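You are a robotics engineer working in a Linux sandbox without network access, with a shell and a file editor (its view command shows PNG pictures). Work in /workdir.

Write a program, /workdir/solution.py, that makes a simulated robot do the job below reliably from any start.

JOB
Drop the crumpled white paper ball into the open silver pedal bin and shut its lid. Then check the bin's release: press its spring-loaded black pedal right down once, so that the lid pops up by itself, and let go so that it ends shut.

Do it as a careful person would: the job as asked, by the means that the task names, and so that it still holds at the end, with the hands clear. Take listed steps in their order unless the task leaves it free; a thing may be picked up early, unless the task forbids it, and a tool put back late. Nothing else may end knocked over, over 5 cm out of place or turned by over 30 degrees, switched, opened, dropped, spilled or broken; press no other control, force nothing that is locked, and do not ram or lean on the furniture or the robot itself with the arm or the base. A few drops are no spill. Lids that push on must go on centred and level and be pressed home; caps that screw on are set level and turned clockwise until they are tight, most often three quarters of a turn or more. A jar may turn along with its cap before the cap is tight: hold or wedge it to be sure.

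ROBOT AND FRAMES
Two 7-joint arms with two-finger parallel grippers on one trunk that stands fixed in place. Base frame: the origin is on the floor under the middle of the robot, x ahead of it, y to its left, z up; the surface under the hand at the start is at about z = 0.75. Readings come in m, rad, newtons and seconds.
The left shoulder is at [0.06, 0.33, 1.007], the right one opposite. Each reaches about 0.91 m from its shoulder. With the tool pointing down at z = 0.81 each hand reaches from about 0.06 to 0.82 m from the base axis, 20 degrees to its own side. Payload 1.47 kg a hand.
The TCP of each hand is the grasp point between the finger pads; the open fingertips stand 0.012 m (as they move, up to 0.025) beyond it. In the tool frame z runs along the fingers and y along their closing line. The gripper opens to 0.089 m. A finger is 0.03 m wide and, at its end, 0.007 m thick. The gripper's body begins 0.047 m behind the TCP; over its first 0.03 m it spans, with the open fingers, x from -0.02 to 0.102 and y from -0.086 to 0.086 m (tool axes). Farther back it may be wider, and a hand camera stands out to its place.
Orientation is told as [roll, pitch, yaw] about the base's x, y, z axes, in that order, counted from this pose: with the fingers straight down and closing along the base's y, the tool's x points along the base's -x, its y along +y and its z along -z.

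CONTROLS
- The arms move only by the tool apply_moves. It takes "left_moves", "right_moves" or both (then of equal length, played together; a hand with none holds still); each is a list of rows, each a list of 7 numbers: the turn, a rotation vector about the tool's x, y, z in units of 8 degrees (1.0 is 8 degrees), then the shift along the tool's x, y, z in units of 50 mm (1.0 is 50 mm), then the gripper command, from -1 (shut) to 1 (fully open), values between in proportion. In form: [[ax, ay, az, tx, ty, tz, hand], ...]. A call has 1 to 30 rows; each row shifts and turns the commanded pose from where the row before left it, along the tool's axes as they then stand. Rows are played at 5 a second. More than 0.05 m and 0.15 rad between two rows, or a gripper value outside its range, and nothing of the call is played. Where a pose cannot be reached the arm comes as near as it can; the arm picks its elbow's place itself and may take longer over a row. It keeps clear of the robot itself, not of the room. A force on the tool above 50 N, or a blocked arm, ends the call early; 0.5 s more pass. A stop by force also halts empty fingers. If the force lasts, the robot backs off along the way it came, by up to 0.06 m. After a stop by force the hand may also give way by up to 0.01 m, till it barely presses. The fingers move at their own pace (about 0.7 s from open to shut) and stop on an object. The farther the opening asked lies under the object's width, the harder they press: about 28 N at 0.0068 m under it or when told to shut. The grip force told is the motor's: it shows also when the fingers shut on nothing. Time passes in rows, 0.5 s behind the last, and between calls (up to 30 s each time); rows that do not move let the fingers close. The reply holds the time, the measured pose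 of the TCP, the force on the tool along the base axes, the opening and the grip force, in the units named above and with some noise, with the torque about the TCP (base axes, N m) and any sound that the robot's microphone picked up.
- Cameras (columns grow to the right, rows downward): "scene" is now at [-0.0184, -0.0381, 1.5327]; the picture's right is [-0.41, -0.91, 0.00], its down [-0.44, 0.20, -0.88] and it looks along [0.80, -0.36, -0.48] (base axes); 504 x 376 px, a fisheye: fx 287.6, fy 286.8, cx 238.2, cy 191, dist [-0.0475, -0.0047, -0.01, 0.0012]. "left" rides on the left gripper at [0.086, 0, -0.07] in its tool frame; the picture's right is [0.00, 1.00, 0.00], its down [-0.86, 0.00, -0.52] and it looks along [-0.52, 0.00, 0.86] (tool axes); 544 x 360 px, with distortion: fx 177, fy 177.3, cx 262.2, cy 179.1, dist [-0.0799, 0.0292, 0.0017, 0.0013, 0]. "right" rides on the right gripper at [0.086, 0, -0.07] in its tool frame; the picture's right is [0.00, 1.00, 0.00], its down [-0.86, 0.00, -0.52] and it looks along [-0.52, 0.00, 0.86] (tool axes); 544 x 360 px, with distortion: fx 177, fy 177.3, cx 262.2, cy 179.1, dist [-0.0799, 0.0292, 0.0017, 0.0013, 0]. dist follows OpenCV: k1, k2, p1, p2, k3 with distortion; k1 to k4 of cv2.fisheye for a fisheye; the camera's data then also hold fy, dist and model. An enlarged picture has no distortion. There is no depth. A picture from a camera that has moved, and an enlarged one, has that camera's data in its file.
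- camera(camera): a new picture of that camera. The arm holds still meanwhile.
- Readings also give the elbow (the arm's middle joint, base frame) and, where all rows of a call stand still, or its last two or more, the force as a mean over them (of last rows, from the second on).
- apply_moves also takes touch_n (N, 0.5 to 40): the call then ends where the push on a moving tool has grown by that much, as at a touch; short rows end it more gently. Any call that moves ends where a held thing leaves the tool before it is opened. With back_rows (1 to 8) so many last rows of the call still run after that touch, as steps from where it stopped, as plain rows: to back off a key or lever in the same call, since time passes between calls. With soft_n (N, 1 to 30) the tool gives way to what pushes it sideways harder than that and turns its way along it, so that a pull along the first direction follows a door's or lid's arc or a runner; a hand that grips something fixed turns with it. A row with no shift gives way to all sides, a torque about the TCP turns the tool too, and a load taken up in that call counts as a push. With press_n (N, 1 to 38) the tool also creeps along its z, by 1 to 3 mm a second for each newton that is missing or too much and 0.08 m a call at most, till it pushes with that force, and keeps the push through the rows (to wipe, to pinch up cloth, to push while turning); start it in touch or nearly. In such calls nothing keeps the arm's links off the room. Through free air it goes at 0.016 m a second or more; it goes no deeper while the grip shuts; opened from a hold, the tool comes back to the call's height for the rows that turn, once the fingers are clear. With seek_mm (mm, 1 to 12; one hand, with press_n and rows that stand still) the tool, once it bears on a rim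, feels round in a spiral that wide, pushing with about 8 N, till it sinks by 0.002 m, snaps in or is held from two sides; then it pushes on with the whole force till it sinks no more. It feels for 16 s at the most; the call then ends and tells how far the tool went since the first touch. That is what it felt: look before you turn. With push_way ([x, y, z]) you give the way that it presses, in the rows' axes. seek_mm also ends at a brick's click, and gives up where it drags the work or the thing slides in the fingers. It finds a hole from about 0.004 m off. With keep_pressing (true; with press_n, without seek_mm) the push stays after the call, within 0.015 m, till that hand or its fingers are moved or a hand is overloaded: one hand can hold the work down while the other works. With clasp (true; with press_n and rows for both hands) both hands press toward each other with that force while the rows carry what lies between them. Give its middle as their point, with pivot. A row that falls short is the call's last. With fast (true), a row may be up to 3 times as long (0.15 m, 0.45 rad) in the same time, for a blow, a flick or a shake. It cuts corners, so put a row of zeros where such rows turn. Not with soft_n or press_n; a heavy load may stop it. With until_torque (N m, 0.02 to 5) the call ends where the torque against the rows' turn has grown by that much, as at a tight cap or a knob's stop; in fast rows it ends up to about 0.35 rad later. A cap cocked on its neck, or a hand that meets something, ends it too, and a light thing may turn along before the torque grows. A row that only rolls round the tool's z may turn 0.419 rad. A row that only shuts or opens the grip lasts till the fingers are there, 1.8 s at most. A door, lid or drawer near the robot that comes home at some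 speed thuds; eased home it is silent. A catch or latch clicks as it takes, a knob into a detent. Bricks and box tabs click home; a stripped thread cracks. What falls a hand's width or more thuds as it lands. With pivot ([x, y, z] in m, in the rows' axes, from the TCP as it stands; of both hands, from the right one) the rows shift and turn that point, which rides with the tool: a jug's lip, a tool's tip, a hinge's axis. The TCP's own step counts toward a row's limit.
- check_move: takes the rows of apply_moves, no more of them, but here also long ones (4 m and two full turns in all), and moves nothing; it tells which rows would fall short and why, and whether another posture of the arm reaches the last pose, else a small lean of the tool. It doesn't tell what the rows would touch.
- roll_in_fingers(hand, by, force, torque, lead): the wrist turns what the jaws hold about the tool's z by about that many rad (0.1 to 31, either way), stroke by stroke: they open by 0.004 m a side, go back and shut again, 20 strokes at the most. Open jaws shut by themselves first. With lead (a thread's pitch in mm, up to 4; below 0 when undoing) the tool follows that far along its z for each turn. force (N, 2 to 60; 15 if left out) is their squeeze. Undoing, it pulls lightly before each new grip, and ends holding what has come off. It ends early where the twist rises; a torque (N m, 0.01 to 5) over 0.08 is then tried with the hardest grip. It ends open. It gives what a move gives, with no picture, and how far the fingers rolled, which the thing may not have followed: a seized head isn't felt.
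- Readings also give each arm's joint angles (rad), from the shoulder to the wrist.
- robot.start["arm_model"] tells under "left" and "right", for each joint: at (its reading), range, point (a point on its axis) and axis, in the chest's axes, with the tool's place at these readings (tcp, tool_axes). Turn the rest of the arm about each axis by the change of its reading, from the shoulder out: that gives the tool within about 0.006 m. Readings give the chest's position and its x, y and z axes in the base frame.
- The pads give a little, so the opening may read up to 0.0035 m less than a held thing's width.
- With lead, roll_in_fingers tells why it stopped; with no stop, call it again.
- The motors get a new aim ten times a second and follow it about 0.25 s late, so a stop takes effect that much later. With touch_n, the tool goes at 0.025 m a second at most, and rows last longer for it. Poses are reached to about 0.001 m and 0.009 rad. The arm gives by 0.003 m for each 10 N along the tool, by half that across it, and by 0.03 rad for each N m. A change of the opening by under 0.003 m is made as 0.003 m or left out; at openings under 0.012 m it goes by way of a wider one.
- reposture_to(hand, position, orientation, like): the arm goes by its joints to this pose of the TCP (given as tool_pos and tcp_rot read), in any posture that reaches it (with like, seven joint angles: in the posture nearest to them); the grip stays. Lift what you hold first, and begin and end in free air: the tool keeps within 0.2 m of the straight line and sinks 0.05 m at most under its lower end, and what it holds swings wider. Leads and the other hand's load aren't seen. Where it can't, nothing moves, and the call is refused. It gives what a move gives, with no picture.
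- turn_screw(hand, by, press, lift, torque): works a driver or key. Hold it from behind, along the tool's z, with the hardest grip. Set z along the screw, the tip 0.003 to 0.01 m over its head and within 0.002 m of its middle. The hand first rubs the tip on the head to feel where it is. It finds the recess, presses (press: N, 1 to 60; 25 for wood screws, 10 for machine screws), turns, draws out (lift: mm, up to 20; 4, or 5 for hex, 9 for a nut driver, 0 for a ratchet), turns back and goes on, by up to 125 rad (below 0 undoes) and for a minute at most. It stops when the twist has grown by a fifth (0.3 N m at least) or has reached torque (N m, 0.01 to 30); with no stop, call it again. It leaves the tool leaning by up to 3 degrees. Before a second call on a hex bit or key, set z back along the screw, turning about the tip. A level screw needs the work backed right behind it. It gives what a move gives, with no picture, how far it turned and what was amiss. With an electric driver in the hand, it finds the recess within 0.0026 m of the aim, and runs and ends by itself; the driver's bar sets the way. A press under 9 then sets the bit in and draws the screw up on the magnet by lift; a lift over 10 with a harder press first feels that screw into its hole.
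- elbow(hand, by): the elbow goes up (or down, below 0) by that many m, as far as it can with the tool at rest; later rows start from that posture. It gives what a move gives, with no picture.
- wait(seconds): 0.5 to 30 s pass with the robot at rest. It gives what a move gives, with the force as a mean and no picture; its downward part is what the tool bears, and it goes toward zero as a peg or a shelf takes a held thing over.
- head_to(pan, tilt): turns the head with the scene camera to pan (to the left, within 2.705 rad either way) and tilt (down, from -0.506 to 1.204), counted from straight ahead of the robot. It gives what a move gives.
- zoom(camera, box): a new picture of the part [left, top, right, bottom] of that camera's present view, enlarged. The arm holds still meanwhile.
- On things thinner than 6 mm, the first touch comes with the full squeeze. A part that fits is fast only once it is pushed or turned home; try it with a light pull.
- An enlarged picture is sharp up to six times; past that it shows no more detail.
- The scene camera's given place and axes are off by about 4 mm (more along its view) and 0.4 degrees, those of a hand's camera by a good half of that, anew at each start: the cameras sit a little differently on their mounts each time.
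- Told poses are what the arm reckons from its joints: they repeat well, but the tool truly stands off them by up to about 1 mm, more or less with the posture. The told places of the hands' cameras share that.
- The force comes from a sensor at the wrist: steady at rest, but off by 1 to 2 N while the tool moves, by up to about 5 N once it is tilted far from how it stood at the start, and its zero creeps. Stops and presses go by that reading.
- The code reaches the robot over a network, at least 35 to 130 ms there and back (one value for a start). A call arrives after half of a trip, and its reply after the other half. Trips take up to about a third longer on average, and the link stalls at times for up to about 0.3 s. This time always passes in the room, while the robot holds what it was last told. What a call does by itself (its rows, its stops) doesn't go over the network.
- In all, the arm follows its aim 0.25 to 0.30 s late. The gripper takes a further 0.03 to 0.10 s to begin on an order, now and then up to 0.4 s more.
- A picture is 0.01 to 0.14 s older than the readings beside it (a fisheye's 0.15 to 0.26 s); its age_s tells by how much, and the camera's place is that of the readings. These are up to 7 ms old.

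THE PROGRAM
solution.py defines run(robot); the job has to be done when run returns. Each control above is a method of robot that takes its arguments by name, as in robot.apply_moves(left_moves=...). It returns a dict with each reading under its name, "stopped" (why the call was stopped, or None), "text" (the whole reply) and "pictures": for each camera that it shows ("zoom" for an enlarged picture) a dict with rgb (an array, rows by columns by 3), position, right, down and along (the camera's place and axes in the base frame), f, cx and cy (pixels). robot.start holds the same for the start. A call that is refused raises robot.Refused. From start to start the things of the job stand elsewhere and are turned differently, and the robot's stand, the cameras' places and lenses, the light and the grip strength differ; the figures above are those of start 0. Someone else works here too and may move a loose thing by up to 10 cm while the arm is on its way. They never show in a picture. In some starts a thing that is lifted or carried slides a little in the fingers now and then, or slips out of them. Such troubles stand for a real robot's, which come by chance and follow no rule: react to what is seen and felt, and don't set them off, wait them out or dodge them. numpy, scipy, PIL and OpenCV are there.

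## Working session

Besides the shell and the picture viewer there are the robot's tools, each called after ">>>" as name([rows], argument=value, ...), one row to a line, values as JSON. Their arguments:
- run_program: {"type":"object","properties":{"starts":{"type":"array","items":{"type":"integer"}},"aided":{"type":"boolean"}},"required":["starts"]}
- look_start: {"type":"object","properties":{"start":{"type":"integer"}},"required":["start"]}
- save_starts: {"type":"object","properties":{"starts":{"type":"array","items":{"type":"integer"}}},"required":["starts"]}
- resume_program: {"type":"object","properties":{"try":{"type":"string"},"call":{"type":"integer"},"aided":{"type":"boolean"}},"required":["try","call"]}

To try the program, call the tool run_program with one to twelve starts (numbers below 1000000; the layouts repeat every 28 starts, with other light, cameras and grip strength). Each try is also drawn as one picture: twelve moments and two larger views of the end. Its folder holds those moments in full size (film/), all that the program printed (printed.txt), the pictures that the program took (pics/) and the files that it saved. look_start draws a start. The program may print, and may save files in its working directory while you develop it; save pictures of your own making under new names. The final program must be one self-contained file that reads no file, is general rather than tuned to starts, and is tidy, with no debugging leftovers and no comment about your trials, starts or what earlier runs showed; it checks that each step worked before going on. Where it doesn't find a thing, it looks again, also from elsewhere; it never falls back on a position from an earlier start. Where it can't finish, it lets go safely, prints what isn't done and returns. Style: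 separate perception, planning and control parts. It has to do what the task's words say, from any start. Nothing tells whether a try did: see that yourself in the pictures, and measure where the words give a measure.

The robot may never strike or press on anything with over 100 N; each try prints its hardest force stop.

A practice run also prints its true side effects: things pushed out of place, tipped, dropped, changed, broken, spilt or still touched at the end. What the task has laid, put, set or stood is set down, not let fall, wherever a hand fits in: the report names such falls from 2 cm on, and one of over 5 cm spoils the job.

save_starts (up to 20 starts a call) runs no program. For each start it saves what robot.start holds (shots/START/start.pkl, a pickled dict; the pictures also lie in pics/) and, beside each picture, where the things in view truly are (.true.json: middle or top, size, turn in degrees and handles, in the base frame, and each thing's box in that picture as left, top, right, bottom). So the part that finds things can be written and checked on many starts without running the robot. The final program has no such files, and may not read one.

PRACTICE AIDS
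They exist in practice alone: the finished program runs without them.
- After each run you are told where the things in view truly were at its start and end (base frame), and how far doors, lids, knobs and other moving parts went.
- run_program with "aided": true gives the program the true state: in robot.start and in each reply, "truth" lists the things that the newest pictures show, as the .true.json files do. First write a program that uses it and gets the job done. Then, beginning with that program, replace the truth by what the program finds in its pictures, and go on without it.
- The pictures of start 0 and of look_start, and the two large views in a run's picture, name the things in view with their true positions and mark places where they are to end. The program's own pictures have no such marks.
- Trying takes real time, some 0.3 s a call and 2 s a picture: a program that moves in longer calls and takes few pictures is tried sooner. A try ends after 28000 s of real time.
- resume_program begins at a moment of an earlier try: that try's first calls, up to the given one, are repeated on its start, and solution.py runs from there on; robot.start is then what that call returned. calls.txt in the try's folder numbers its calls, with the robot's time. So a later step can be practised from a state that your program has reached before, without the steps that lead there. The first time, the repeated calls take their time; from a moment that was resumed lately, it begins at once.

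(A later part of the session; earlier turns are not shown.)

View /workdir/v/a.png

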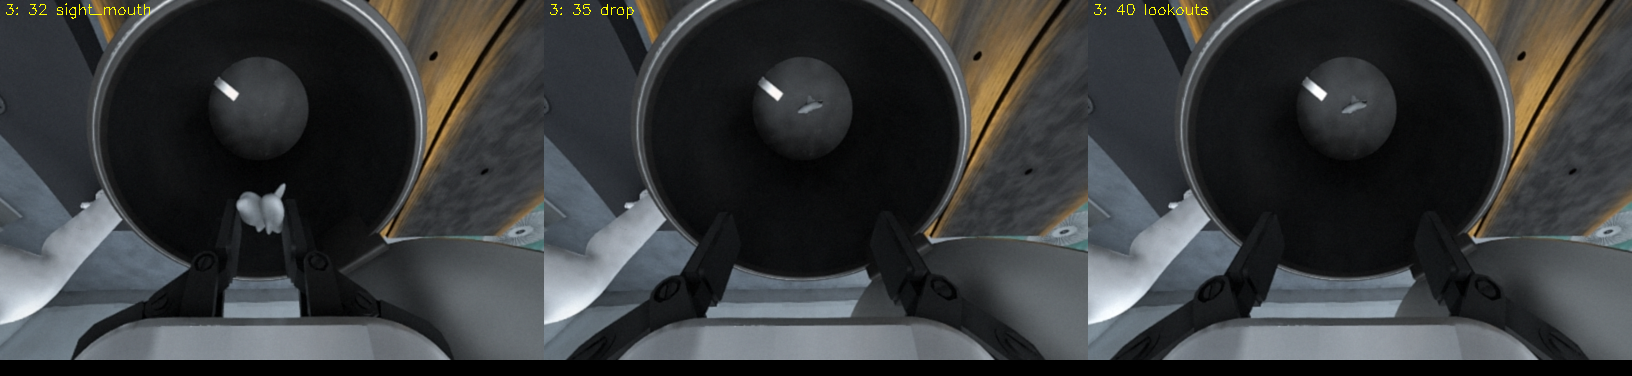

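```bash
cd /workdir && cat build.sh && wc -l src/*.py && cat src/a_head.py src/b_see.py
```

```text
#!/bin/sh
cd /workdir/src
case $1 in
 stub) cat a_head.py b_stub.py c_plan.py d_ctl.py z_dev.py;;
 dev) cat a_head.py b_see.py c_plan.py d_ctl.py z_dev.py $2;;
 final) cat a_head.py b_see.py c_plan.py d_ctl.py;;
esac > ../solution.py
python3 -m py_compile ../solution.py
  143 src/a_head.py
  253 src/b_see.py
   19 src/b_stub.py
  321 src/c_plan.py
  435 src/d_ctl.py
    8 src/x_ease.py
   28 src/x_move.py
   10 src/x_push.py
   17 src/x_slip.py
   34 src/x_sweep.py
   45 src/z_dev.py
 1313 total
"""Drop the paper ball into the pedal bin, ease the lid shut, and try the pedal once.

Perception fits the outline of the bin to the pictures and finds the ball as a white blob.
Planning draws many candidate paths and rates them with a model of the arms and the bin.
Control plays the best path and checks every step by sight or by feel before it goes on.
Lengths are in metres and angles in radians, in the base frame unless said otherwise.
"""
from contextlib import contextmanager
from dataclasses import dataclass, replace

import cv2
import numpy as np
from scipy import ndimage, optimize
from scipy.spatial.transform import Rotation

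UP = np.array([0.0, 0.0, 1.0])
SIDES = ("left", "right")
TABLE_Z = 0.75

# The bin, in its own frame: from the middle of its foot, x towards the pedal, z up.
BIN_RADIUS = 0.125
MOUTH_RADIUS = 0.116
BIN_HEIGHT = 0.345
BIN_FLOOR = 0.03
HINGE = np.array([-0.125, 0.0, 0.349])
PEDAL_MIDDLE = np.array([0.151, 0.0, 0.039])
PEDAL_HALF = np.array([0.025, 0.045, 0.005])
PEDAL_TRAVEL = 0.031
LEVER_MIDDLE = np.array([0.095, 0.0, 0.03])
LEVER_HALF = np.array([0.045, 0.019, 0.005])

# The lid, in its own frame: from the hinge, x towards the tab, z out of its top.
LID_MIDDLE = 0.126
LID_RADIUS = 0.127
LID_SKIRT = 0.009
LID_DOME = 0.028
LID_SHUT = np.radians(7)
TAB_MIDDLE = np.array([0.2625, 0.0, 0.004])
TAB_HALF = np.array([0.0135, 0.038, 0.003])

# The ball: the height of its middle, and its height over its width.
BALL_HEIGHT = 0.018
BALL_FLATNESS = 0.7

# The gripper, in the tool frame.
FULL_GAP = 0.089
FINGER_HALF_WIDTH = 0.015
CAMERA_PLACE = np.array([0.086, 0.0, -0.07])
CAMERA_LOOK = np.array([-0.52, 0.0, 0.854])
TOOL_DOWN = np.diag([-1.0, 1.0, -1.0])


class Failure(Exception):
    """A step of the job cannot be done."""


class Setback(Failure):
    """An attempt at a step went wrong, and another one may work."""


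# ---------------------------------------------------------------------------- geometry

def length(vectors):
    return np.linalg.norm(vectors, axis=-1)


def unit(vectors):
    return vectors / np.maximum(length(vectors), 1e-12)[..., None]


def at_height(point, z):
    return np.array([point[0], point[1], z])


def turn(axis, angles):
    """Rotation matrices about the "x", "y" or "z" axis."""
    vectors = np.multiply.outer(angles, np.eye(3)["xyz".index(axis)])
    return Rotation.from_rotvec(vectors).as_matrix()


def turn_between(start, end):
    """Rotation vectors from one orientation to another, in the axes of the first."""
    return Rotation.from_matrix(np.swapaxes(start, -1, -2) @ end).as_rotvec()


def rotate(rotations, vectors):
    return (rotations @ np.asarray(vectors, float)[..., None])[..., 0]


def fingertip_reach(gap):
    """How far the fingertips stand beyond the TCP at an opening."""
    return 0.025 - 0.013 * (gap / FULL_GAP) ** 2


@dataclass(frozen=True)
class Bin:
    """Where the bin stands, which way its pedal points and how far its lid is open."""
    foot: np.ndarray
    yaw: float
    lid: float

    @property
    def axes(self):
        return turn("z", self.yaw)

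    @property
    def shut(self):
        return self.lid < LID_SHUT

    @property
    def mouth(self):
        return self.foot + BIN_HEIGHT * UP

    @property
    def lid_axes(self):
        return self.axes @ turn("y", -self.lid)

    def on_body(self, points):
        return self.foot + points @ self.axes.T

    def on_lid(self, points):
        return self.on_body(HINGE) + points @ self.lid_axes.T


def distance_outside(excess):
    """Signed distance to a solid, from how far a point lies beyond each of its bounds."""
    return length(np.maximum(excess, 0)) + np.minimum(excess.max(-1), 0)


def distances_to_bin(bin_, points):
    """Distances from points to the bin's body, its lid and its pedal."""
    body = (points - bin_.foot) @ bin_.axes
    lid = (points - bin_.on_body(HINGE)) @ bin_.lid_axes
    radial = np.hypot(lid[..., 0] - LID_MIDDLE, lid[..., 1])
    dome = LID_DOME * np.sqrt(np.maximum(1 - (radial / LID_RADIUS) ** 2, 0.1))
    can = np.stack([length(body[..., :2]) - BIN_RADIUS, body[..., 2] - BIN_HEIGHT], -1)
    disc = np.stack([radial - LID_RADIUS, np.maximum(-lid[..., 2], lid[..., 2] - dome)], -1)
    tab = np.abs(lid - TAB_MIDDLE) - TAB_HALF
    return {"body": distance_outside(can),
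            "lid": np.minimum(distance_outside(disc), distance_outside(tab)),
            "pedal": distance_outside(np.abs(body - PEDAL_MIDDLE) - PEDAL_HALF)}


# -------------------------------------------------------------------------- perception

CLEAR_OF_GRIPPER = 0.85
MAP_STEP = 0.002
CLEAR_MATCH = 0.33
FAINT_MATCH = 0.25
FARTHEST_MOVE = 0.13
OPEN_LIDS = np.radians(np.arange(30, 111, 4))


class View:
    """A picture with its camera: tells where points of the room lie in it and how they look."""

    def __init__(self, picture, from_hand=False):
        rgb = picture["rgb"].astype(np.float32)
        if from_hand:
            rgb = rgb[:int(CLEAR_OF_GRIPPER * len(rgb))]
        self.shade = np.log(cv2.GaussianBlur(rgb.mean(2), (0, 0), 0.8) + 8)
        self.whiteness = np.log(rgb.min(2) + 8)
        self.size = np.array(self.shade.shape[::-1])
        self.position = np.array(picture["position"])
        self.axes = np.array([picture["right"], picture["down"], picture["along"]])
        self.focal = np.array([picture["f"], picture.get("fy", picture["f"])])
        self.centre = np.array([picture["cx"], picture["cy"]])
        self.model, self.lens = picture.get("model"), picture.get("dist")

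    def project(self, points):
        x, y, z = np.moveaxis((points - self.position) @ self.axes.T, -1, 0)
        depth = np.maximum(z, 1e-3)
        u, v = x / depth, y / depth
        square = u * u + v * v + 1e-12
        if self.model == "fisheye":
            angle = np.arctan(np.sqrt(square))
            scale = angle * np.polyval([*self.lens[3::-1], 1], angle ** 2) / np.sqrt(square)
            u, v = scale * u, scale * v
        elif self.lens is not None:
            k1, k2, p1, p2, k3 = self.lens
            scale = np.polyval([k3, k2, k1, 1], square) + 2 * (p1 * v + p2 * u)
            u, v = scale * u + p2 * square, scale * v + p1 * square
        pixels = self.centre + self.focal * np.stack([u, v], -1)
        return np.where((z > 1e-3)[..., None], pixels, -1.0)

    def sample(self, image, points):
        """The values of an image of this view at points of the room; NaN where none is shown."""
        pixels = np.moveaxis(self.project(points), -1, 0)[::-1]
        return ndimage.map_coordinates(image, pixels, order=1, cval=np.nan)

    def contrast(self, image, points, normals, width):
        """How much brighter an image of this view is outside an edge than inside, from -1 to 1."""
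        step = np.nan_to_num(self.sample(image, points + width * normals)
                             - self.sample(image, points - width * normals))
        return step / (np.abs(step) + 0.5)


def grid(middle, reach, step):
    """Points of a level square, in rows and columns."""
    offsets = np.arange(-reach, reach + step / 2, step)
    x, y = np.meshgrid(offsets, offsets)
    return middle + np.stack([x, y, 0 * x], -1)


def circle_edge(middle, radius):
    """Points of a level circle, with their outward normals."""
    normals = turn("z", np.linspace(0, 2 * np.pi, 48, endpoint=False))[:, :, 0]
    return middle + radius * normals, normals


def plate_edge(middle, half):
    """Points along the front and the sides of a level plate, with their outward normals."""
    along = np.linspace(-0.75, 0.75, 6)[:, None]
    x, y, _ = np.eye(3)
    points = np.concatenate([x + along * y, y + along * x, -y + along * x])
    return middle + points * half, np.repeat([x, y, -y], len(along), axis=0)


MOUTH_EDGE = circle_edge(BIN_HEIGHT * UP, MOUTH_RADIUS)
TOP_EDGE = circle_edge((HINGE[2] + LID_SKIRT) * UP, LID_RADIUS)
PEDAL_EDGE = plate_edge(PEDAL_MIDDLE + PEDAL_HALF * UP, PEDAL_HALF)
LID_EDGE = circle_edge(np.array([LID_MIDDLE, 0, 0]), LID_RADIUS)
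TAB_EDGE = plate_edge(TAB_MIDDLE, TAB_HALF)


def mouth_match(view, feet, width):
    """How well the dark opening shows over each of these places of the bin's foot."""
    points, normals = MOUTH_EDGE
    return view.contrast(view.shade, feet[..., None, :] + points, normals, width).mean(-1)


def top_match(view, feet, width):
    """How well the bright top of the shut lid shows over each of these places of the foot."""
    points, normals = TOP_EDGE
    return -view.contrast(view.whiteness, feet[..., None, :] + points, normals, width).mean(-1)


def rim_match(view, bin_, width):
    return (top_match if bin_.shut else mouth_match)(view, bin_.foot, width)


def edge_match(view, points, normals, width):
    """How well an edge shows, whichever of its sides is the brighter."""
    return np.abs(view.contrast(view.shade, points, normals, width)).mean()


def lid_match(view, bin_, width):
    rim, tab = (edge_match(view, bin_.on_lid(points), normals @ bin_.lid_axes.T, width)
                for points, normals in (LID_EDGE, TAB_EDGE))
    return rim + 0.3 * tab


def bin_match(view, bin_, width):
    points, normals = PEDAL_EDGE
    pedal = edge_match(view, bin_.on_body(points), normals @ bin_.axes.T, width)
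    details = pedal if bin_.shut else lid_match(view, bin_, width) + 0.5 * pedal
    return rim_match(view, bin_, width) + details


def climb(match, guess, steps):
    """The values near a guess that give the best match, going from broad edges to fine ones."""
    values = np.array(guess, float)
    for scale in (1.0, 0.5, 0.25):
        simplex = values + scale * np.vstack([0 * values, np.diag(steps)])
        values = optimize.minimize(
            lambda trial: -match(trial, 0.008 * scale), values, method="Nelder-Mead",
            options={"initial_simplex": simplex, "xatol": 2e-4, "fatol": 1e-3}).x
    return values


def fit_mouth(view, near, reach):
    """The place of the bin's foot by its opening, or None if a view shows none round a place."""
    step = max(reach / 60, 0.003)
    feet = grid(at_height(near, TABLE_Z), reach, step).reshape(-1, 3)
    foot = feet[mouth_match(view, feet, max(step, 0.005)).argmax()]
    foot = climb(lambda place, width: mouth_match(view, place, width), foot, [0.006] * 3)
    found = mouth_match(view, foot, 0.004) > CLEAR_MATCH and abs(foot[2] - TABLE_Z) < 0.04
    return foot if found else None


def best_turned(view, foot, yaws, lids):
    return max((Bin(foot, yaw, lid) for yaw in yaws for lid in lids),
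               key=lambda bin_: bin_match(view, bin_, 0.008))


def fit_bin(view, near):
    """The open bin as it appears in a view round a place, or None."""
    foot = fit_mouth(view, near, 0.05)
    if foot is None:
        return None
    rough = best_turned(view, foot, np.radians(np.arange(0, 360, 4)), OPEN_LIDS)
    values = climb(lambda trial, width: bin_match(view, Bin(trial[:3], *trial[3:]), width),
                   [*foot, rough.yaw, rough.lid], [0.005] * 3 + [0.05] * 2)
    return Bin(values[:3], *values[3:])


def refit_bin(view, before):
    """The bin, open or shut, near where the same camera saw it before; None if it is hidden."""
    feet = grid(before.foot, FARTHEST_MOVE, 0.003).reshape(-1, 3)
    mouth, top = mouth_match(view, feet, 0.005), top_match(view, feet, 0.005)
    matches, lids = (mouth, OPEN_LIDS) if mouth.max() > top.max() else (top, [0.0])
    if matches.max() < FAINT_MATCH:
        return None
    rough = best_turned(view, feet[matches.argmax()],
                        before.yaw + np.radians(np.arange(-32, 33, 4)), lids)

    def posed(values):
        return Bin(at_height(values, before.foot[2]), values[2], rough.lid * values[3])

    return posed(climb(lambda trial, width: bin_match(view, posed(trial), width),
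                       [*rough.foot[:2], rough.yaw, 1.0], [0.005] * 2 + [0.05] * 2))


def clearly_moved(view, before, now):
    """Whether a view, in which an arm may hide part of the bin, speaks for its new place."""
    return (length(now.foot - before.foot) > 0.012
            and rim_match(view, now, 0.005) > rim_match(view, before, 0.005) + 0.12)


@dataclass
class Ball:
    """Where the ball lies, the points that it covers round that place, and how it stands out."""
    place: np.ndarray
    cover: np.ndarray
    contrast: float

    def width_along(self, directions):
        return np.ptp(directions @ self.cover.T, axis=-1)

    @property
    def widths(self):
        return self.width_along(turn("z", np.linspace(0, np.pi, 18, endpoint=False))[:, :, 0])


def disc(diameter):
    size = int(diameter / MAP_STEP) | 1
    return cv2.getStructuringElement(cv2.MORPH_ELLIPSE, (size, size))


def bright_patches(white):
    """Patches of a map, about the ball's area, above any level: box, mask and ring round it."""
    border = 8
    for level in np.arange(np.log(30), np.log(250), 0.1):
        mask = cv2.morphologyEx((white > level).astype(np.uint8), cv2.MORPH_OPEN, disc(0.007))
        _, labels, stats, _ = cv2.connectedComponentsWithStats(mask)
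        for label, (left, top, width, height, area) in enumerate(stats):
            room = min(left, top, len(white) - max(left + width, top + height))
            if 0.0008 < area * MAP_STEP ** 2 < 0.005 and room >= border:
                box = np.s_[top - border:top + height + border, left - border:left + width + border]
                patch = (labels[box] == label).astype(np.uint8)
                ring = cv2.dilate(patch, disc(0.024)) > cv2.dilate(patch, disc(0.007))
                yield box, patch > 0, ring


def stands_out(white, patch, ring):
    return np.median(white[patch]) - np.percentile(white[ring], 70)


def behind_bin(view, bin_, point):
    line = view.position + np.linspace(0, 1, 100)[:, None] * (point - view.position)
    return min(gaps.min() for gaps in distances_to_bin(bin_, line).values()) < 0


def balls_on_table(view, bin_, near, reach):
    """What a view shows round a place with the ball's size and whiteness, the clearest first."""
    points = grid(at_height(near, TABLE_Z + BALL_HEIGHT), reach, MAP_STEP)
    white = view.sample(view.whiteness, points)
    balls = []
    for box, patch, ring in bright_patches(white):
        place = points[box][patch].mean(0)
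        sight, cover = place - view.position, points[box][patch] - place
        stretch = np.hypot(1, BALL_FLATNESS * length(sight[:2]) / sight[2])
        away = unit(at_height(sight, 0))
        cover -= (1 - 1 / stretch) * np.outer(cover @ away, away)
        ball = Ball(place, cover, stands_out(white[box], patch, ring))
        if (ball.contrast > 0.6 and 0.02 < ball.widths.min() < 0.058
                and 0.042 < ball.widths.max() < 0.082 and not behind_bin(view, bin_, place)):
            balls.append(ball)
    return sorted(balls, key=lambda ball: -ball.contrast)


def ball_inside(view, bin_):
    """Whether a view from over the opening shows the ball on the bin's floor, beside the lever."""
    if length((view.position - bin_.foot)[:2]) > MOUTH_RADIUS:
        return False
    points = grid(BIN_FLOOR * UP, MOUTH_RADIUS + 0.03, MAP_STEP)
    white = view.sample(view.whiteness, bin_.on_body(points))
    beside_lever = (np.abs(points - LEVER_MIDDLE) > LEVER_HALF)[..., :2].any(-1)
    on_floor = beside_lever & (length(points[..., :2]) < MOUTH_RADIUS)
    for box, patch, ring in bright_patches(white):
        patch, ring = patch & on_floor[box], ring & beside_lever[box]
        if patch.sum() * MAP_STEP ** 2 > 0.0005 and stands_out(white[box], patch, ring) > 0.25:
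            return True
    return False
```

```bash
cd /workdir && cat src/c_plan.py
```

```text
# ---------------------------------------------------------------------------- planning

CANDIDATES = 1500
CLUTTER_HEIGHT = 0.13
PEDAL_BERTH = 0.01
NARROW_GAP = 0.062
CAGE_GAP = 0.048
HELD_GAP = 0.03
HOVER = 0.09
LID_LEAVE = 0.07
PEDAL_READY = 0.02
PEDAL_LEAVE = 0.06


class ArmModel:
    """Kinematics of one arm and a cover of spheres for it, for many postures at once."""

    def __init__(self, start, side):
        model = start["arm_model"][side]
        chest = np.array(start["chest position"])
        self.reference = np.array(model["at"])
        self.low, self.high = np.array(model["range"]).T
        self.points = np.array(model["point"]) + chest
        self.axes = unit(np.array(model["axis"]))
        self.tcp = np.array(model["tcp"]) + chest
        self.tool = Rotation.from_matrix(np.array(model["tool_axes"]).T).as_matrix()
        self.skews = np.array([np.cross(np.eye(3), axis) for axis in self.axes])
        self.shoulder = self.points[0]
        self.outward = 1.0 if side == "left" else -1.0
        self.rest = self.reference.copy()
        self.rest[0] += 0.6 * self.outward * self.axes[0, 2]

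    def forward(self, joints):
        """The tool's place and axes, and a point on each joint's axis with its direction."""
        change = (joints - self.reference)[..., None, None]
        turns = (np.eye(3) + np.sin(change) * self.skews
                 + (1 - np.cos(change)) * (self.skews @ self.skews))
        rotation, shift = np.tile(np.eye(3), (len(joints), 1, 1)), np.zeros(3)
        points, axes = [], []
        for i in range(7):
            points.append(rotation @ self.points[i] + shift)
            axes.append(rotation @ self.axes[i])
            rotation = rotation @ turns[:, i]
            shift = points[-1] - rotation @ self.points[i]
        return (rotation @ self.tcp + shift, rotation @ self.tool,
                np.stack(points, 1), np.stack(axes, 1))

    def track(self, joints, place, rotation):
        """The least change of the joints that takes the tool to a pose nearby."""
        for _ in range(2):
            now, axes_now, points, axes = self.forward(joints)
            twist = 0.5 * np.cross(axes_now, rotation, axis=1).sum(2)
            error = np.concatenate([place - now, twist], 1)
            columns = np.concatenate([np.cross(axes, now[:, None] - points), axes], 2)
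            normal = np.swapaxes(columns, 1, 2) @ columns + 1e-4 * np.eye(6)
            change = (columns @ np.linalg.solve(normal, error[..., None]))[..., 0]
            joints = joints + np.clip(change, -0.3, 0.3)
        return joints, length(error[:, :3]) + 0.2 * length(twist)

    def spheres(self, joints, gap):
        """Middles and radii of the spheres round the "fingers", the "hand" and the "links"."""
        place, rotation, points, axes = self.forward(joints)
        tip, half = fingertip_reach(gap), gap / 2
        fingers = [(x, y * (half + 0.0035), tip - z, 0.004)
                   for x in (-0.011, 0.011) for y in (-1, 1) for z in (0.004, 0.024)]
        hand = [(0, y * (half + out), z, 0.018)
                for y in (-1, 1) for out, z in ((0.018, tip - 0.055), (0.026, -0.062))]
        hand += [(0, -0.02, -0.068, 0.022), (0, 0.02, -0.068, 0.022), (0.086, 0, -0.078, 0.024),
                 (0, -0.014, -0.104, 0.037), (0, 0.014, -0.104, 0.037), (0.06, 0, -0.11, 0.015),
                 (0, 0, -0.145, 0.047), (0, 0, -0.195, 0.047)]
        cover = {}
        for name, rows in (("fingers", np.array(fingers)), ("hand", np.array(hand))):
            cover[name] = place[:, None] + rows[:, :3] @ np.swapaxes(rotation, 1, 2), rows[:, 3]
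        elbow, wrist = points[:, 3], points[:, 4]
        forearm = axes[:, 4] * np.sum((wrist - elbow) * axes[:, 4], 1, keepdims=True)
        bow = self.outward * axes[:, 5]
        links = [(place - 0.245 * rotation[:, :, 2], 0.052), (wrist, 0.052),
                 (wrist + 0.065 * bow, 0.05), (wrist - 0.25 * forearm + 0.075 * bow, 0.045),
                 (wrist - 0.45 * forearm + 0.02 * bow, 0.058), (wrist - 0.7 * forearm, 0.055),
                 (wrist - 0.95 * forearm, 0.06), (elbow, 0.08),
                 ((points[:, 1] + points[:, 2]) / 2, 0.07)]
        cover["links"] = np.stack([m for m, _ in links], 1), np.array([r for _, r in links])
        return cover

    def strain(self, joints):
        """How near each posture is to a joint's end, or to a straight or folded elbow."""
        room = np.minimum(joints - self.low, self.high - joints).min(1)
        return np.minimum(room, np.minimum(joints[:, 3] - 0.45, 2.95 - joints[:, 3]))


@dataclass
class Stop:
    """A pose on a path; while planning, one pose for each candidate path."""
    name: str
    place: np.ndarray
    rotation: np.ndarray
    gap: float
    lid: float = None
    near: tuple = ()

    @property
    def camera(self):
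        return self.place + self.rotation @ CAMERA_PLACE

    def squint(self, point):
        """How far a point lies off the line of sight of the hand's camera."""
        return np.arccos(np.sum(unit(point - self.camera) * (self.rotation @ CAMERA_LOOK), -1))

    def backed(self, name, distance):
        return replace(self, name=name, place=self.place - distance * self.rotation[..., 2])

    def raised(self, name, height):
        return replace(self, name=name, place=self.place + height * UP)


class Planner:
    """Draws candidate paths for one arm from its present posture, and ranks those that are clear."""

    MARGINS = {"fingers": 0.006, "hand": 0.01, "links": 0.02}

    def __init__(self, model, joints, other_arm, bin_, random):
        self.model, self.joints, self.bin, self.random = model, joints, bin_, random
        self.other_arm = other_arm
        place, rotation, _, _ = model.forward(joints[None])
        self.here = Stop("here", place[0], rotation[0], FULL_GAP)

    def draw(self, low, high):
        return self.random.uniform(low, high, CANDIDATES)

    def draw_degrees(self, low, high):
        return np.radians(self.draw(low, high))

    def stray(self, place):
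        """Random offsets from a place, on the whole upwards and towards the robot."""
        inward = self.draw(0, 0.2)[:, None] * unit(self.model.shoulder + 0.4 * UP - place)
        return self.draw(0, 1)[:, None] * (inward + self.random.normal(0, 0.1, (CANDIDATES, 3)))

    def detours(self, end):
        """Two random stops on the way to another, some of them turning the long way round."""
        twist = self.random.choice([0, 0, -2 * np.pi, 2 * np.pi], CANDIDATES)
        whole = turn_between(self.here.rotation, end.rotation)
        stops = []
        for share in (1 / 3, 2 / 3):
            place = self.here.place + share * (end.place - self.here.place)
            wobble = self.draw(0, 1)[:, None] * self.random.normal(0, 0.2, (CANDIDATES, 3))
            rotation = (self.here.rotation @ Rotation.from_rotvec(share * whole + wobble).as_matrix()
                        @ turn("z", share * twist))
            place = place + self.stray(place)
            place[:, 2] = np.maximum(place[:, 2], TABLE_Z + CLUTTER_HEIGHT)
            stops.append(Stop("approach", place, rotation, end.gap))
        return stops

    def clearance(self, joints, stop, bin_):
        """The least room that each posture leaves beyond the margins, and a price for crowding."""
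        least, crowding = np.inf, 0.0
        for part, (middles, radii) in self.model.spheres(joints, stop.gap).items():
            gaps = distances_to_bin(bin_, middles)
            gaps["pedal"] -= PEDAL_BERTH
            gaps["table"] = middles[..., 2] - bin_.foot[2] - CLUTTER_HEIGHT * (part == "links")
            gaps["mast"] = length(middles[..., :2] - [-0.11, 0.0]) - 0.05
            if part != "fingers":
                others, other_radii = self.other_arm
                gaps["arm"] = (length(middles[:, :, None] - others) - other_radii).min(2)
            for name, gap in gaps.items():
                if name in stop.near and (part == "fingers" or name == "pedal"):
                    continue
                room = (gap - radii).min(1) - self.MARGINS[part]
                least = np.minimum(least, room)
                crowding = crowding + np.exp(-np.maximum(room, 0) / 0.015)
        return least, crowding

    def rank(self, stops, price=0.0):
        """The paths through these stops that are clear and within reach, the best first."""
        shape = (CANDIDATES,)
        price = np.broadcast_to(price, shape).astype(float)
        alive = np.flatnonzero(np.isfinite(price))
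        joints = np.tile(self.joints, (len(alive), 1))
        stops = [replace(s, place=np.broadcast_to(s.place, shape + (3,)),
                         rotation=np.broadcast_to(s.rotation, shape + (3, 3)))
                 for s in [self.here] + stops]
        lid = self.bin.lid
        start_room = self.clearance(self.joints[None], replace(stops[1], near=()), self.bin)[0][0]
        least_room = min(0.0, start_room - 0.002)
        least_strain = min(0.08, self.model.strain(self.joints[None])[0] - 0.02)
        for start, end in zip(stops, stops[1:]):
            if not len(alive):
                return []
            lid_before, lid = lid, lid if end.lid is None else end.lid
            shift, swing = end.place - start.place, turn_between(start.rotation, end.rotation)
            span = length(shift) + 0.15 * length(swing)
            price = price + span
            steps = int(max(span[alive].max() / 0.035, abs(lid - lid_before) / 0.15)) + 1
            for share in np.arange(1, steps + 1) / steps:
                if not len(alive):
                    return []
                rotation = start.rotation[alive] @ Rotation.from_rotvec(share * swing[alive]).as_matrix()
                moved, error = self.model.track(
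                    joints, start.place[alive] + share * shift[alive], rotation)
                bin_ = replace(self.bin, lid=lid_before + share * (lid - lid_before))
                room, crowding = self.clearance(moved, end, bin_)
                strain = self.model.strain(moved)
                effort = length(moved - joints)
                price[alive] += 0.1 * effort + (span[alive] / steps) * (
                    6 * crowding + 8 * np.exp(-np.maximum(strain, 0) / 0.15))
                good = (room > least_room) & (strain > least_strain) & (error < 0.01)
                alive, joints = alive[good], moved[good]
            least_room = 0.0
        return [[replace(s, place=s.place[i], rotation=s.rotation[i]) for s in stops[1:]]
                for i in alive[np.argsort(price[alive])]]

    def by_way_of_detours(self, stops, price=0.0):
        return self.rank(self.detours(stops[0]) + stops, price)

    def to_rest(self):
        """Paths to the resting posture, beside the robot and out of the head's view of the bin."""
        bend = self.draw(0, 1)[:, None] * self.random.normal(0, 0.6, (CANDIDATES, 7))
        stops = []
        for share in (0.1, 0.25, 0.4, 0.55, 0.7, 0.85, 1.0):
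            postures = (self.joints + share * (self.model.rest - self.joints)
                        + np.sin(np.pi * share) * bend)
            stops.append(Stop("approach", *self.model.forward(postures)[:2], FULL_GAP))
        return self.rank(stops) or self.by_way_of_detours(stops[-1:])

    def to_ball(self, ball):
        """Paths to a grasp with the fingers wide open or, where there is no room, less so."""
        return self.to_grasp(ball, FULL_GAP) or self.to_grasp(ball, NARROW_GAP)

    def to_grasp(self, ball, gap):
        """Paths to a grasp with the fingertips at the table, upright and across the narrow way."""
        lean = self.draw_degrees(-45, 45) * (self.draw(0, 1) < 0.5)
        rotation = turn("z", self.draw_degrees(-180, 180)) @ turn("y", lean) @ TOOL_DOWN
        height = fingertip_reach(HELD_GAP) * np.cos(lean) + FINGER_HALF_WIDTH * np.abs(np.sin(lean))
        place = ball.place - ((height - BALL_HEIGHT) / np.cos(lean))[:, None] * rotation[..., 2]
        grasp = Stop("grasp", place, rotation, gap, near=("table",))
        width = ball.width_along(rotation[..., 1])
        price = np.where(width < gap - 0.008, 4 * np.abs(lean) + 40 * width, np.inf)
        return self.by_way_of_detours([grasp.backed("approach", HOVER), grasp], price)

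    def to_look_behind(self):
        """Paths to a place beside the bin from which the hand's camera sees what it hides."""
        place = self.bin.foot + np.stack(
            [self.draw(-0.1, 0.1), self.model.outward * self.draw(0.22, 0.35), self.draw(0.3, 0.5)], 1)
        rotation = (turn("z", self.draw_degrees(-180, 180)) @ turn("y", self.draw_degrees(0, 30))
                    @ TOOL_DOWN)
        stop = Stop("approach", place, rotation, FULL_GAP)
        hidden = self.bin.foot + 0.15 * unit(at_height(self.bin.foot, 0))
        return self.by_way_of_detours([stop], 3 * stop.squint(hidden) - 3 * stop.camera[:, 0])

    def over_mouth(self):
        """Poses just over the bin's opening from which the hand's camera sees its floor."""
        away = self.bin.foot - self.model.shoulder
        heading = np.arctan2(away[1], away[0]) + self.draw_degrees(-35, 35)
        rotation = (turn("z", heading) @ turn("y", -self.draw_degrees(0, 60)) @ TOOL_DOWN
                    @ turn("z", np.pi + self.draw_degrees(-70, 70)))
        offset = np.stack([self.draw(0, 0.03), self.draw(-0.02, 0.02),
                           BIN_HEIGHT + self.draw(0.04, 0.07)], 1)
        stop = Stop("approach", self.bin.on_body(offset), rotation, FULL_GAP)
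        aside = length((stop.camera - self.bin.foot)[:, :2])
        sees_floor = (aside < 0.085) & (stop.squint(self.bin.foot) < 0.55)
        return stop, np.where(sees_floor, 10 * length(offset[:, :2]), np.inf)

    def to_mouth(self):
        stop, price = self.over_mouth()
        return self.by_way_of_detours([stop], price)

    def to_drop(self):
        """Paths that carry the ball low to the bin, wide of the pedal, then up over its opening."""
        drop, price = self.over_mouth()
        stops = self.detours(drop)
        here, home = (unit(at_height(point - self.bin.foot, 0))
                      for point in (self.here.place, self.model.shoulder))
        for stop, lowest, highest in zip(stops, (0.08, BIN_HEIGHT), (0.3, BIN_HEIGHT + 0.1)):
            here = unit(here + self.draw(0, 1)[:, None] * (home - here))
            radius = self.draw(0.15, 0.32)
            outward = rotate(turn("z", self.draw_degrees(-30, 30)), here)
            stop.place = (self.bin.foot + radius[:, None] * outward
                          + self.draw(lowest, highest)[:, None] * UP)
            price = price + 2 * radius + np.maximum(outward @ self.bin.axes[:, 0], 0)
        return self.rank(stops + [drop], price)

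    def to_shut_lid(self):
        """Paths that take the tab loosely between the fingers and lead it down its arc."""
        side = np.sign((self.bin.foot - self.model.shoulder) @ self.bin.axes[:, 1])
        swings = self.draw_degrees(0, 35), self.draw_degrees(0, 80)
        dips = self.draw_degrees(-10, 10), self.draw_degrees(0, 28)
        lags = self.draw_degrees(-12, 12), self.draw_degrees(0, 30)
        across = np.array([[1.0, 0, 0], [0, 0, side], [0, -side, 0]])
        corner = np.array([-FINGER_HALF_WIDTH, side * CAGE_GAP / 2, fingertip_reach(CAGE_GAP)])
        angles = np.append(np.linspace(self.bin.lid, 0.14, 9), [0.0])
        stops = []
        for angle in angles:
            share = 1 - angle / self.bin.lid
            swing, dip, lag = (first + share * (last - first) for first, last in (swings, dips, lags))
            bin_ = replace(self.bin, lid=angle)
            rotation = (bin_.lid_axes @ turn("y", -lag) @ across
                        @ turn("y", -swing) @ turn("x", -side * dip))
            depth = np.interp(angle, [0.15, 0.6], [0.263, 0.252])
            slack = np.interp(angle, [0.0, 0.14], [0.022, 0.018])
            anchor = bin_.on_lid(np.array([depth, -side * 0.012, -slack]))
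            stops.append(Stop("lead" if angle > 0.1 else "land", anchor - rotation @ corner,
                              rotation, CAGE_GAP, angle, near=("lid", "body")))
        stops[0].name = "straddle"
        ready = replace(stops[0].backed("approach", 0.085), near=())
        return self.by_way_of_detours([ready] + stops + [stops[-1].backed("leave", LID_LEAVE)])

    def to_pedal(self):
        """Paths that set the shut fingertips over the pedal and push it straight down."""
        lean = self.draw_degrees(20, 50)
        heading = self.bin.yaw + self.draw_degrees(-35, 35)
        flip = self.random.choice([0, np.pi], CANDIDATES)
        rotation = turn("z", heading) @ turn("y", lean) @ TOOL_DOWN @ turn("z", flip)
        edge = np.stack([-FINGER_HALF_WIDTH * np.cos(flip), 0 * flip, fingertip_reach(0) + 0 * flip], 1)
        spot = self.bin.on_body(PEDAL_MIDDLE + [0.009, 0, PEDAL_HALF[2]])
        touch = Stop("touch", spot - rotate(rotation, edge), rotation, 0.0, near=("pedal",))
        ready = touch.raised("ready", PEDAL_READY)
        above = replace(ready.backed("approach", PEDAL_LEAVE), near=())
        down = replace(touch.raised("press", -PEDAL_TRAVEL), lid=1.25, near=("pedal", "table"))
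        price = 1.0 * np.abs(heading - self.bin.yaw) + 1.0 * np.abs(lean - 0.5)
        return self.by_way_of_detours([above, ready, touch, down], price)
```

```bash
cd /workdir && cat src/d_ctl.py
```

```text
# ----------------------------------------------------------------------------- control

TRIES = 4
BALL_TRIES = 10
LID_POPPED = np.radians(50)
WORKPLACE = np.array([0.6, 0.0, TABLE_Z])


class Hand:
    """One arm with its gripper: turns stops into rows and keeps the readings up to date."""

    def __init__(self, robot, readings, side):
        self.robot, self.readings, self.side = robot, readings, side
        self.model = ArmModel(robot.start, side)
        self.asked_gap = FULL_GAP
        self.sounds = ""

    def reading(self, name):
        return np.array(self.readings[f"{self.side}_{name}"], float)

    @property
    def place(self):
        return self.reading("tool_pos")

    @property
    def rotation(self):
        return Rotation.from_euler("xyz", self.reading("tcp_rot")).as_matrix() @ TOOL_DOWN

    @property
    def joints(self):
        return self.reading("joint angles")

    @property
    def holds_something(self):
        return self.asked_gap == 0 and self.reading("finger_gap") > 0.004

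    @property
    def at_rest(self):
        return length(self.place - self.model.forward(self.model.rest[None])[0][0]) < 0.03

    def spheres(self):
        cover = self.model.spheres(self.joints[None], FULL_GAP)
        parts = cover["hand"], cover["links"]
        return np.concatenate([m[0] for m, _ in parts]), np.concatenate([r for _, r in parts])

    def row(self, swing, shift):
        return [*map(float, swing / np.radians(8)), *map(float, shift / 0.05),
                2 * self.asked_gap / FULL_GAP - 1]

    def rows(self, stops, step, swing_step):
        place, rotation, rows = self.place, self.rotation, []
        for stop in stops:
            shift, swing = stop.place - place, turn_between(rotation, stop.rotation)
            count = int(max(length(shift) / step, length(swing) / swing_step)) + 1
            for done in range(count):
                axes = rotation @ Rotation.from_rotvec(swing * done / count).as_matrix()
                rows.append(self.row(swing / count, shift @ axes / count))
            place, rotation = stop.place, stop.rotation
        return rows

    def play(self, rows, **options):
        """Plays the rows and tells why they were stopped, if they were."""
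        for first in range(0, len(rows), 30):
            moves = {f"{self.side}_moves": rows[first:first + 30]}
            reply = self.robot.apply_moves(**moves, **options)
            self.readings.update(reply)
            self.sounds += str(reply.get("heard", ""))
            if reply["stopped"]:
                return reply["stopped"]
        return None

    def can_follow(self, stops):
        try:
            reply = self.robot.check_move(**{f"{self.side}_moves": self.rows(stops, 1.0, 1.5)})
        except self.robot.Refused:
            return False
        return not any("fall short" in name for name in reply)

    def go(self, stops, step, **options):
        """Goes through the stops; tells why it stopped short, if it did."""
        return self.play(self.rows(stops, step, 0.13), **options)

    def follow(self, stops, step=0.035, **options):
        """Goes through the stops and makes sure that the last one is reached."""
        stopped = self.go(stops, step, **options)
        missed = length(stops[-1].place - self.place) + 0.15 * length(
            turn_between(self.rotation, stops[-1].rotation))
        if stopped or missed > 0.015:
            raise Setback(stopped or f"the {self.side} arm fell short of its aim")

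    def shift(self, vector, step, **options):
        """Shifts the commanded pose in a straight line; tells why it stopped, if it did."""
        count = int(length(vector) / step) + 1
        return self.play([self.row(np.zeros(3), vector @ self.rotation / count)] * count, **options)

    def withdraw(self, distance):
        self.shift(-distance * self.rotation[:, 2], 0.012)

    def set_gap(self, gap):
        if gap != self.asked_gap:
            self.asked_gap = gap
            self.play([self.row(np.zeros(3), np.zeros(3))])


class Eyes:
    """The head and the cameras."""

    def __init__(self, robot):
        self.robot = robot
        self.place = np.array(robot.start["pictures"]["scene"]["position"])
        self.aim = None

    def of_hand(self, hand):
        return View(self.robot.camera(camera=hand.side)["pictures"][hand.side], from_hand=True)

    def towards(self, point):
        """A picture from the head, turned to face a point."""
        x, y, z = point - self.place
        aim = {"pan": float(np.arctan2(y, x)), "tilt": float(min(np.arctan2(-z, np.hypot(x, y)), 1.2))}
        if aim != self.aim:
            self.aim = aim
            self.robot.head_to(**aim)
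            self.robot.wait(seconds=0.5)
        return View(self.robot.camera(camera="scene")["pictures"]["scene"])

    def close_up(self, middle, radius):
        """An enlarged picture from the head of the sphere round a point."""
        wide = self.towards(middle)
        centre, half = wide.project(middle), wide.focal * radius / length(middle - wide.position)
        box = [*np.maximum(centre - half, 0), *np.minimum(centre + half, wide.size)]
        return View(self.robot.zoom(camera="scene", box=[int(v) for v in box])["pictures"]["zoom"])


def named(path, name):
    return [stop for stop in path if stop.name == name]


class Job:
    """The steps of the job, each of them checked and tried again where it did not work."""

    def __init__(self, robot):
        self.robot = robot
        self.readings = dict(robot.start)
        self.hands = [Hand(robot, self.readings, side) for side in SIDES]
        self.eyes = Eyes(robot)
        self.random = np.random.default_rng(0)
        self.bin = None
        self.bin_from_head = None
        self.ball = None

    def pause(self, seconds):
        self.readings.update(self.robot.wait(seconds=seconds))

    @contextmanager
    def attempt(self):
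        """Lets a setback end an attempt, and gives things time to come to rest after it."""
        try:
            yield
        except Setback as reason:
            print(f"Setback: {reason}.")
            self.pause(1.0)

    # Moving

    def nearest(self, point):
        return min(self.hands, key=lambda hand: length(hand.model.shoulder - point))

    def other(self, hand):
        return next(other for other in self.hands if other is not hand)

    def path_for(self, hand, paths_for):
        """The best path for a hand that is clear and that the robot can follow."""
        planner = Planner(hand.model, hand.joints, self.other(hand).spheres(), self.bin, self.random)
        for _ in range(3):
            for path in paths_for(planner)[:6]:
                if hand.can_follow(path):
                    return path
        raise Setback(f"no clear path was found for the {hand.side} arm")

    def approach(self, favourite, paths_for):
        """Takes a hand, or else the other, to the start of its work, with the idle one at rest."""
        for hand in favourite, self.other(favourite):
            self.rest(self.other(hand))
            with self.attempt():
                path = self.path_for(hand, paths_for)
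                break
        else:
            raise Setback("neither arm gets there")
        hand.set_gap(path[0].gap)
        hand.follow(named(path, "approach"))
        self.check_bin()
        return hand, path

    def rest(self, hand):
        for _ in range(TRIES):
            if hand.at_rest:
                return hand.set_gap(FULL_GAP)
            with self.attempt():
                hand.follow(self.path_for(hand, Planner.to_rest))
        raise Failure(f"the {hand.side} arm does not get clear")

    def clear_hands(self):
        for hand in self.hands:
            self.rest(hand)

    # Looking

    def find_bin(self):
        for aside in (0.0, -0.4, 0.4):
            foot = fit_mouth(self.eyes.towards(WORKPLACE + [0, aside, BIN_HEIGHT]),
                             WORKPLACE + [0, aside, 0], 0.4)
            if foot is not None:
                self.bin_from_head = fit_bin(self.eyes.close_up(foot + BIN_HEIGHT * UP, 0.33), foot)
            if self.bin_from_head is not None:
                foot = at_height(self.bin_from_head.foot, TABLE_Z)
                self.bin = replace(self.bin_from_head, foot=foot)
                return
        raise Failure("no open bin is to be seen")

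    def look_at_bin(self):
        """A close view from the head, and the bin as it stands in it; None if it is hidden."""
        view = self.eyes.close_up(self.bin_from_head.mouth, 0.33)
        return view, refit_bin(view, self.bin_from_head)

    def update_bin(self, seen):
        """Takes over the change that the head sees, so that its steady error drops out."""
        self.bin = replace(seen, foot=self.bin.foot + seen.foot - self.bin_from_head.foot)
        self.bin_from_head = seen

    def check_bin(self):
        """Makes sure, looking past the arms, that the bin still stands where it stood."""
        view, seen = self.look_at_bin()
        if seen is not None and clearly_moved(view, self.bin_from_head, seen):
            self.update_bin(seen)
            raise Setback("the bin has been moved")

    def survey_bin(self):
        """Takes the hands away, and looks where the bin stands and how far its lid is open."""
        self.clear_hands()
        for _ in range(TRIES):
            _, seen = self.look_at_bin()
            if seen is not None:
                return self.update_bin(seen)
        raise Failure("the bin is no longer to be seen")

    def lookouts(self):
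        """Views in search of the ball: first from where the cameras are, then from elsewhere."""
        first = self.nearest(self.bin.foot if self.ball is None else self.ball.place)
        hands = first, self.other(first)
        yield self.eyes.towards(self.bin.foot)
        yield from map(self.eyes.of_hand, hands)
        self.clear_hands()
        for aside in (-0.3, 0.3):
            yield self.eyes.towards(self.bin.foot + [0, aside, 0])
        for hand in hands:
            yield self.eyes.of_hand(hand)
            for paths_for in (Planner.to_mouth, Planner.to_look_behind):
                with self.attempt():
                    hand.follow(self.path_for(hand, paths_for))
                yield self.eyes.of_hand(hand)
            self.rest(hand)

    def find_ball(self):
        """The ball on the table, if possible as two views agree on it; None if it is in the bin."""
        sightings = []
        for view in self.lookouts():
            if ball_inside(view, self.bin):
                return None
            for ball in balls_on_table(view, self.bin, self.bin.foot, 0.6):
                if any(length(ball.place - other.place) < 0.035 and length(view.position - seer) > 0.1
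                       for other, seer in sightings):
                    return ball
                sightings.append((ball, view.position))
        if not sightings:
            raise Failure("the ball is to be seen neither on the table nor in the bin")
        return max((ball for ball, _ in sightings), key=lambda ball: ball.contrast)

    def sight_ball(self, hand):
        """Looks at the ball from the hand over it, and tells how far it lies from where it was."""
        before = self.ball.place
        balls = balls_on_table(self.eyes.of_hand(hand), self.bin, before, 0.17)
        if not balls:
            raise Setback("the ball is no longer where it was seen")
        self.ball = balls[0]
        return self.ball.place - before

    def sight_mouth(self, hand):
        """Makes sure that the opening lies under the hand, whose near view tells its place best."""
        foot = fit_mouth(self.eyes.of_hand(hand), self.bin.foot, FARTHEST_MOVE)
        if foot is None:
            hand.withdraw(0.08)
            raise Setback("the opening of the bin is not seen under the hand")
        shift = at_height(foot - self.bin.foot, 0)
        if length(shift) > 0.03:
            self.update_bin(replace(self.bin, foot=self.bin_from_head.foot + shift))
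            raise Setback("the hand is not over the middle of the bin")
        self.bin = replace(self.bin, foot=self.bin.foot + shift)

    # The ball

    def hover_over_ball(self):
        """Brings an open hand over the ball, turned to its narrow way; gives it with its grasp."""
        hand = self.nearest(self.ball.place)
        for look in range(TRIES):
            hand, path = self.approach(hand, lambda planner: planner.to_ball(self.ball))
            moved = self.sight_ball(hand)
            excess = self.ball.width_along(hand.rotation[:, 1]) - self.ball.widths.min()
            if length(moved) < 0.015 and (excess < 0.01 or look > 0):
                return hand, replace(path[-1], place=path[-1].place + moved)
        raise Setback("the ball does not stay in one place")

    def pick(self):
        hand, grasp = self.hover_over_ball()
        try:
            hand.follow([grasp.backed("approach", HOVER / 2)], 0.02)
            if length(self.sight_ball(hand)) > 0.012:
                raise Setback("the ball has been moved")
            hand.follow([grasp], 0.005, touch_n=6)
            hand.set_gap(0.0)
        finally:
            hand.withdraw(0.06)
        if not hand.holds_something:
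            raise Setback("the ball did not stay in the fingers")
        return hand

    def drop(self, hand):
        """Carries the ball over the opening, lets it go, and looks whether it lies in the bin."""
        self.check_bin()
        high = hand.place[2] > self.bin.mouth[2]
        hand.follow(self.path_for(hand, Planner.to_mouth if high else Planner.to_drop), 0.028)
        self.check_bin()
        self.sight_mouth(hand)
        hand.set_gap(FULL_GAP)
        self.pause(1.0)
        if not ball_inside(self.eyes.of_hand(hand), self.bin):
            raise Setback("the ball is not seen in the bin")

    def bin_the_ball(self):
        self.find_bin()
        for _ in range(BALL_TRIES):
            with self.attempt():
                holder = next((hand for hand in self.hands if hand.holds_something), None)
                if holder is None:
                    self.ball = self.find_ball()
                    if self.ball is None:
                        return
                return self.drop(holder or self.pick())
        raise Failure("the ball did not get into the bin")

    # The lid

    def lead_lid_down(self):
        beside = min(self.bin.on_body(np.array([[0, 0.4, 0], [0, -0.4, 0]])), key=length)
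        hand, path = self.approach(self.nearest(beside), Planner.to_shut_lid)
        try:
            hand.follow(named(path, "straddle"), 0.005, touch_n=8)
            hand.follow(named(path, "lead"), 0.014)
            self.bin = replace(self.bin, lid=0.0)
            hand.go(named(path, "land"), 0.004, touch_n=6)
        finally:
            hand.withdraw(LID_LEAVE)

    def shut_lid(self):
        for _ in range(TRIES):
            with self.attempt():
                self.lead_lid_down()
            self.survey_bin()
            if self.bin.shut:
                return
        raise Failure("the lid does not shut")

    # The pedal

    def press_pedal(self):
        """Pushes the pedal to its stop and eases it up again; tells whether the lid popped up."""
        hand, path = self.approach(self.nearest(self.bin.on_body(PEDAL_MIDDLE)), Planner.to_pedal)
        try:
            hand.follow(named(path, "ready"), 0.012)
            top, hand.sounds = hand.place[2], ""
            hand.shift(-(PEDAL_READY + PEDAL_TRAVEL - 0.005) * UP, 0.002, touch_n=22)
            hand.shift(-0.02 * UP, 0.0008, touch_n=8)
            _, seen = self.look_at_bin()
            popped = "click" in hand.sounds or seen is not None and seen.lid > LID_POPPED
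            hand.shift((top - 0.012 - hand.place[2]) * UP, 0.0004)
            hand.shift(0.012 * UP, 0.006)
            self.bin = replace(self.bin, lid=0.0)
        finally:
            hand.withdraw(PEDAL_LEAVE)
        return popped

    def check_release(self):
        for _ in range(TRIES):
            popped = False
            with self.attempt():
                popped = self.press_pedal()
            self.survey_bin()
            if popped:
                break
        else:
            raise Failure("the pedal does not lift the lid")
        if not self.bin.shut:
            print("The lid did not come down by itself.")
            self.shut_lid()

    # Giving up

    def let_go(self):
        """Sets a held ball back on the table and takes the hands away."""
        for hand in self.hands:
            if hand.holds_something:
                with self.attempt():
                    path = self.path_for(hand, lambda planner: planner.to_ball(self.ball))
                    hand.follow(named(path, "approach"))
                    hand.follow([path[-1].raised("set down", 0.005)], 0.005, touch_n=6)
                hand.set_gap(FULL_GAP)
                hand.withdraw(HOVER)
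        if self.bin is not None:
            self.clear_hands()


def run(robot):
    job = Job(robot)
    steps = [("dropping the ball into the bin", job.bin_the_ball),
             ("shutting the lid", job.shut_lid),
             ("checking the pedal", job.check_release)]
    try:
        while steps:
            steps[0][1]()
            print(f"Done: {steps.pop(0)[0]}.")
    except (Failure, robot.Refused) as reason:
        print(f"Not done: {', '.join(name for name, _ in steps)} ({reason}).")
        try:
            job.let_go()
        except (Failure, robot.Refused) as reason:
            print(f"Not done: taking the hands away ({reason}).")
```

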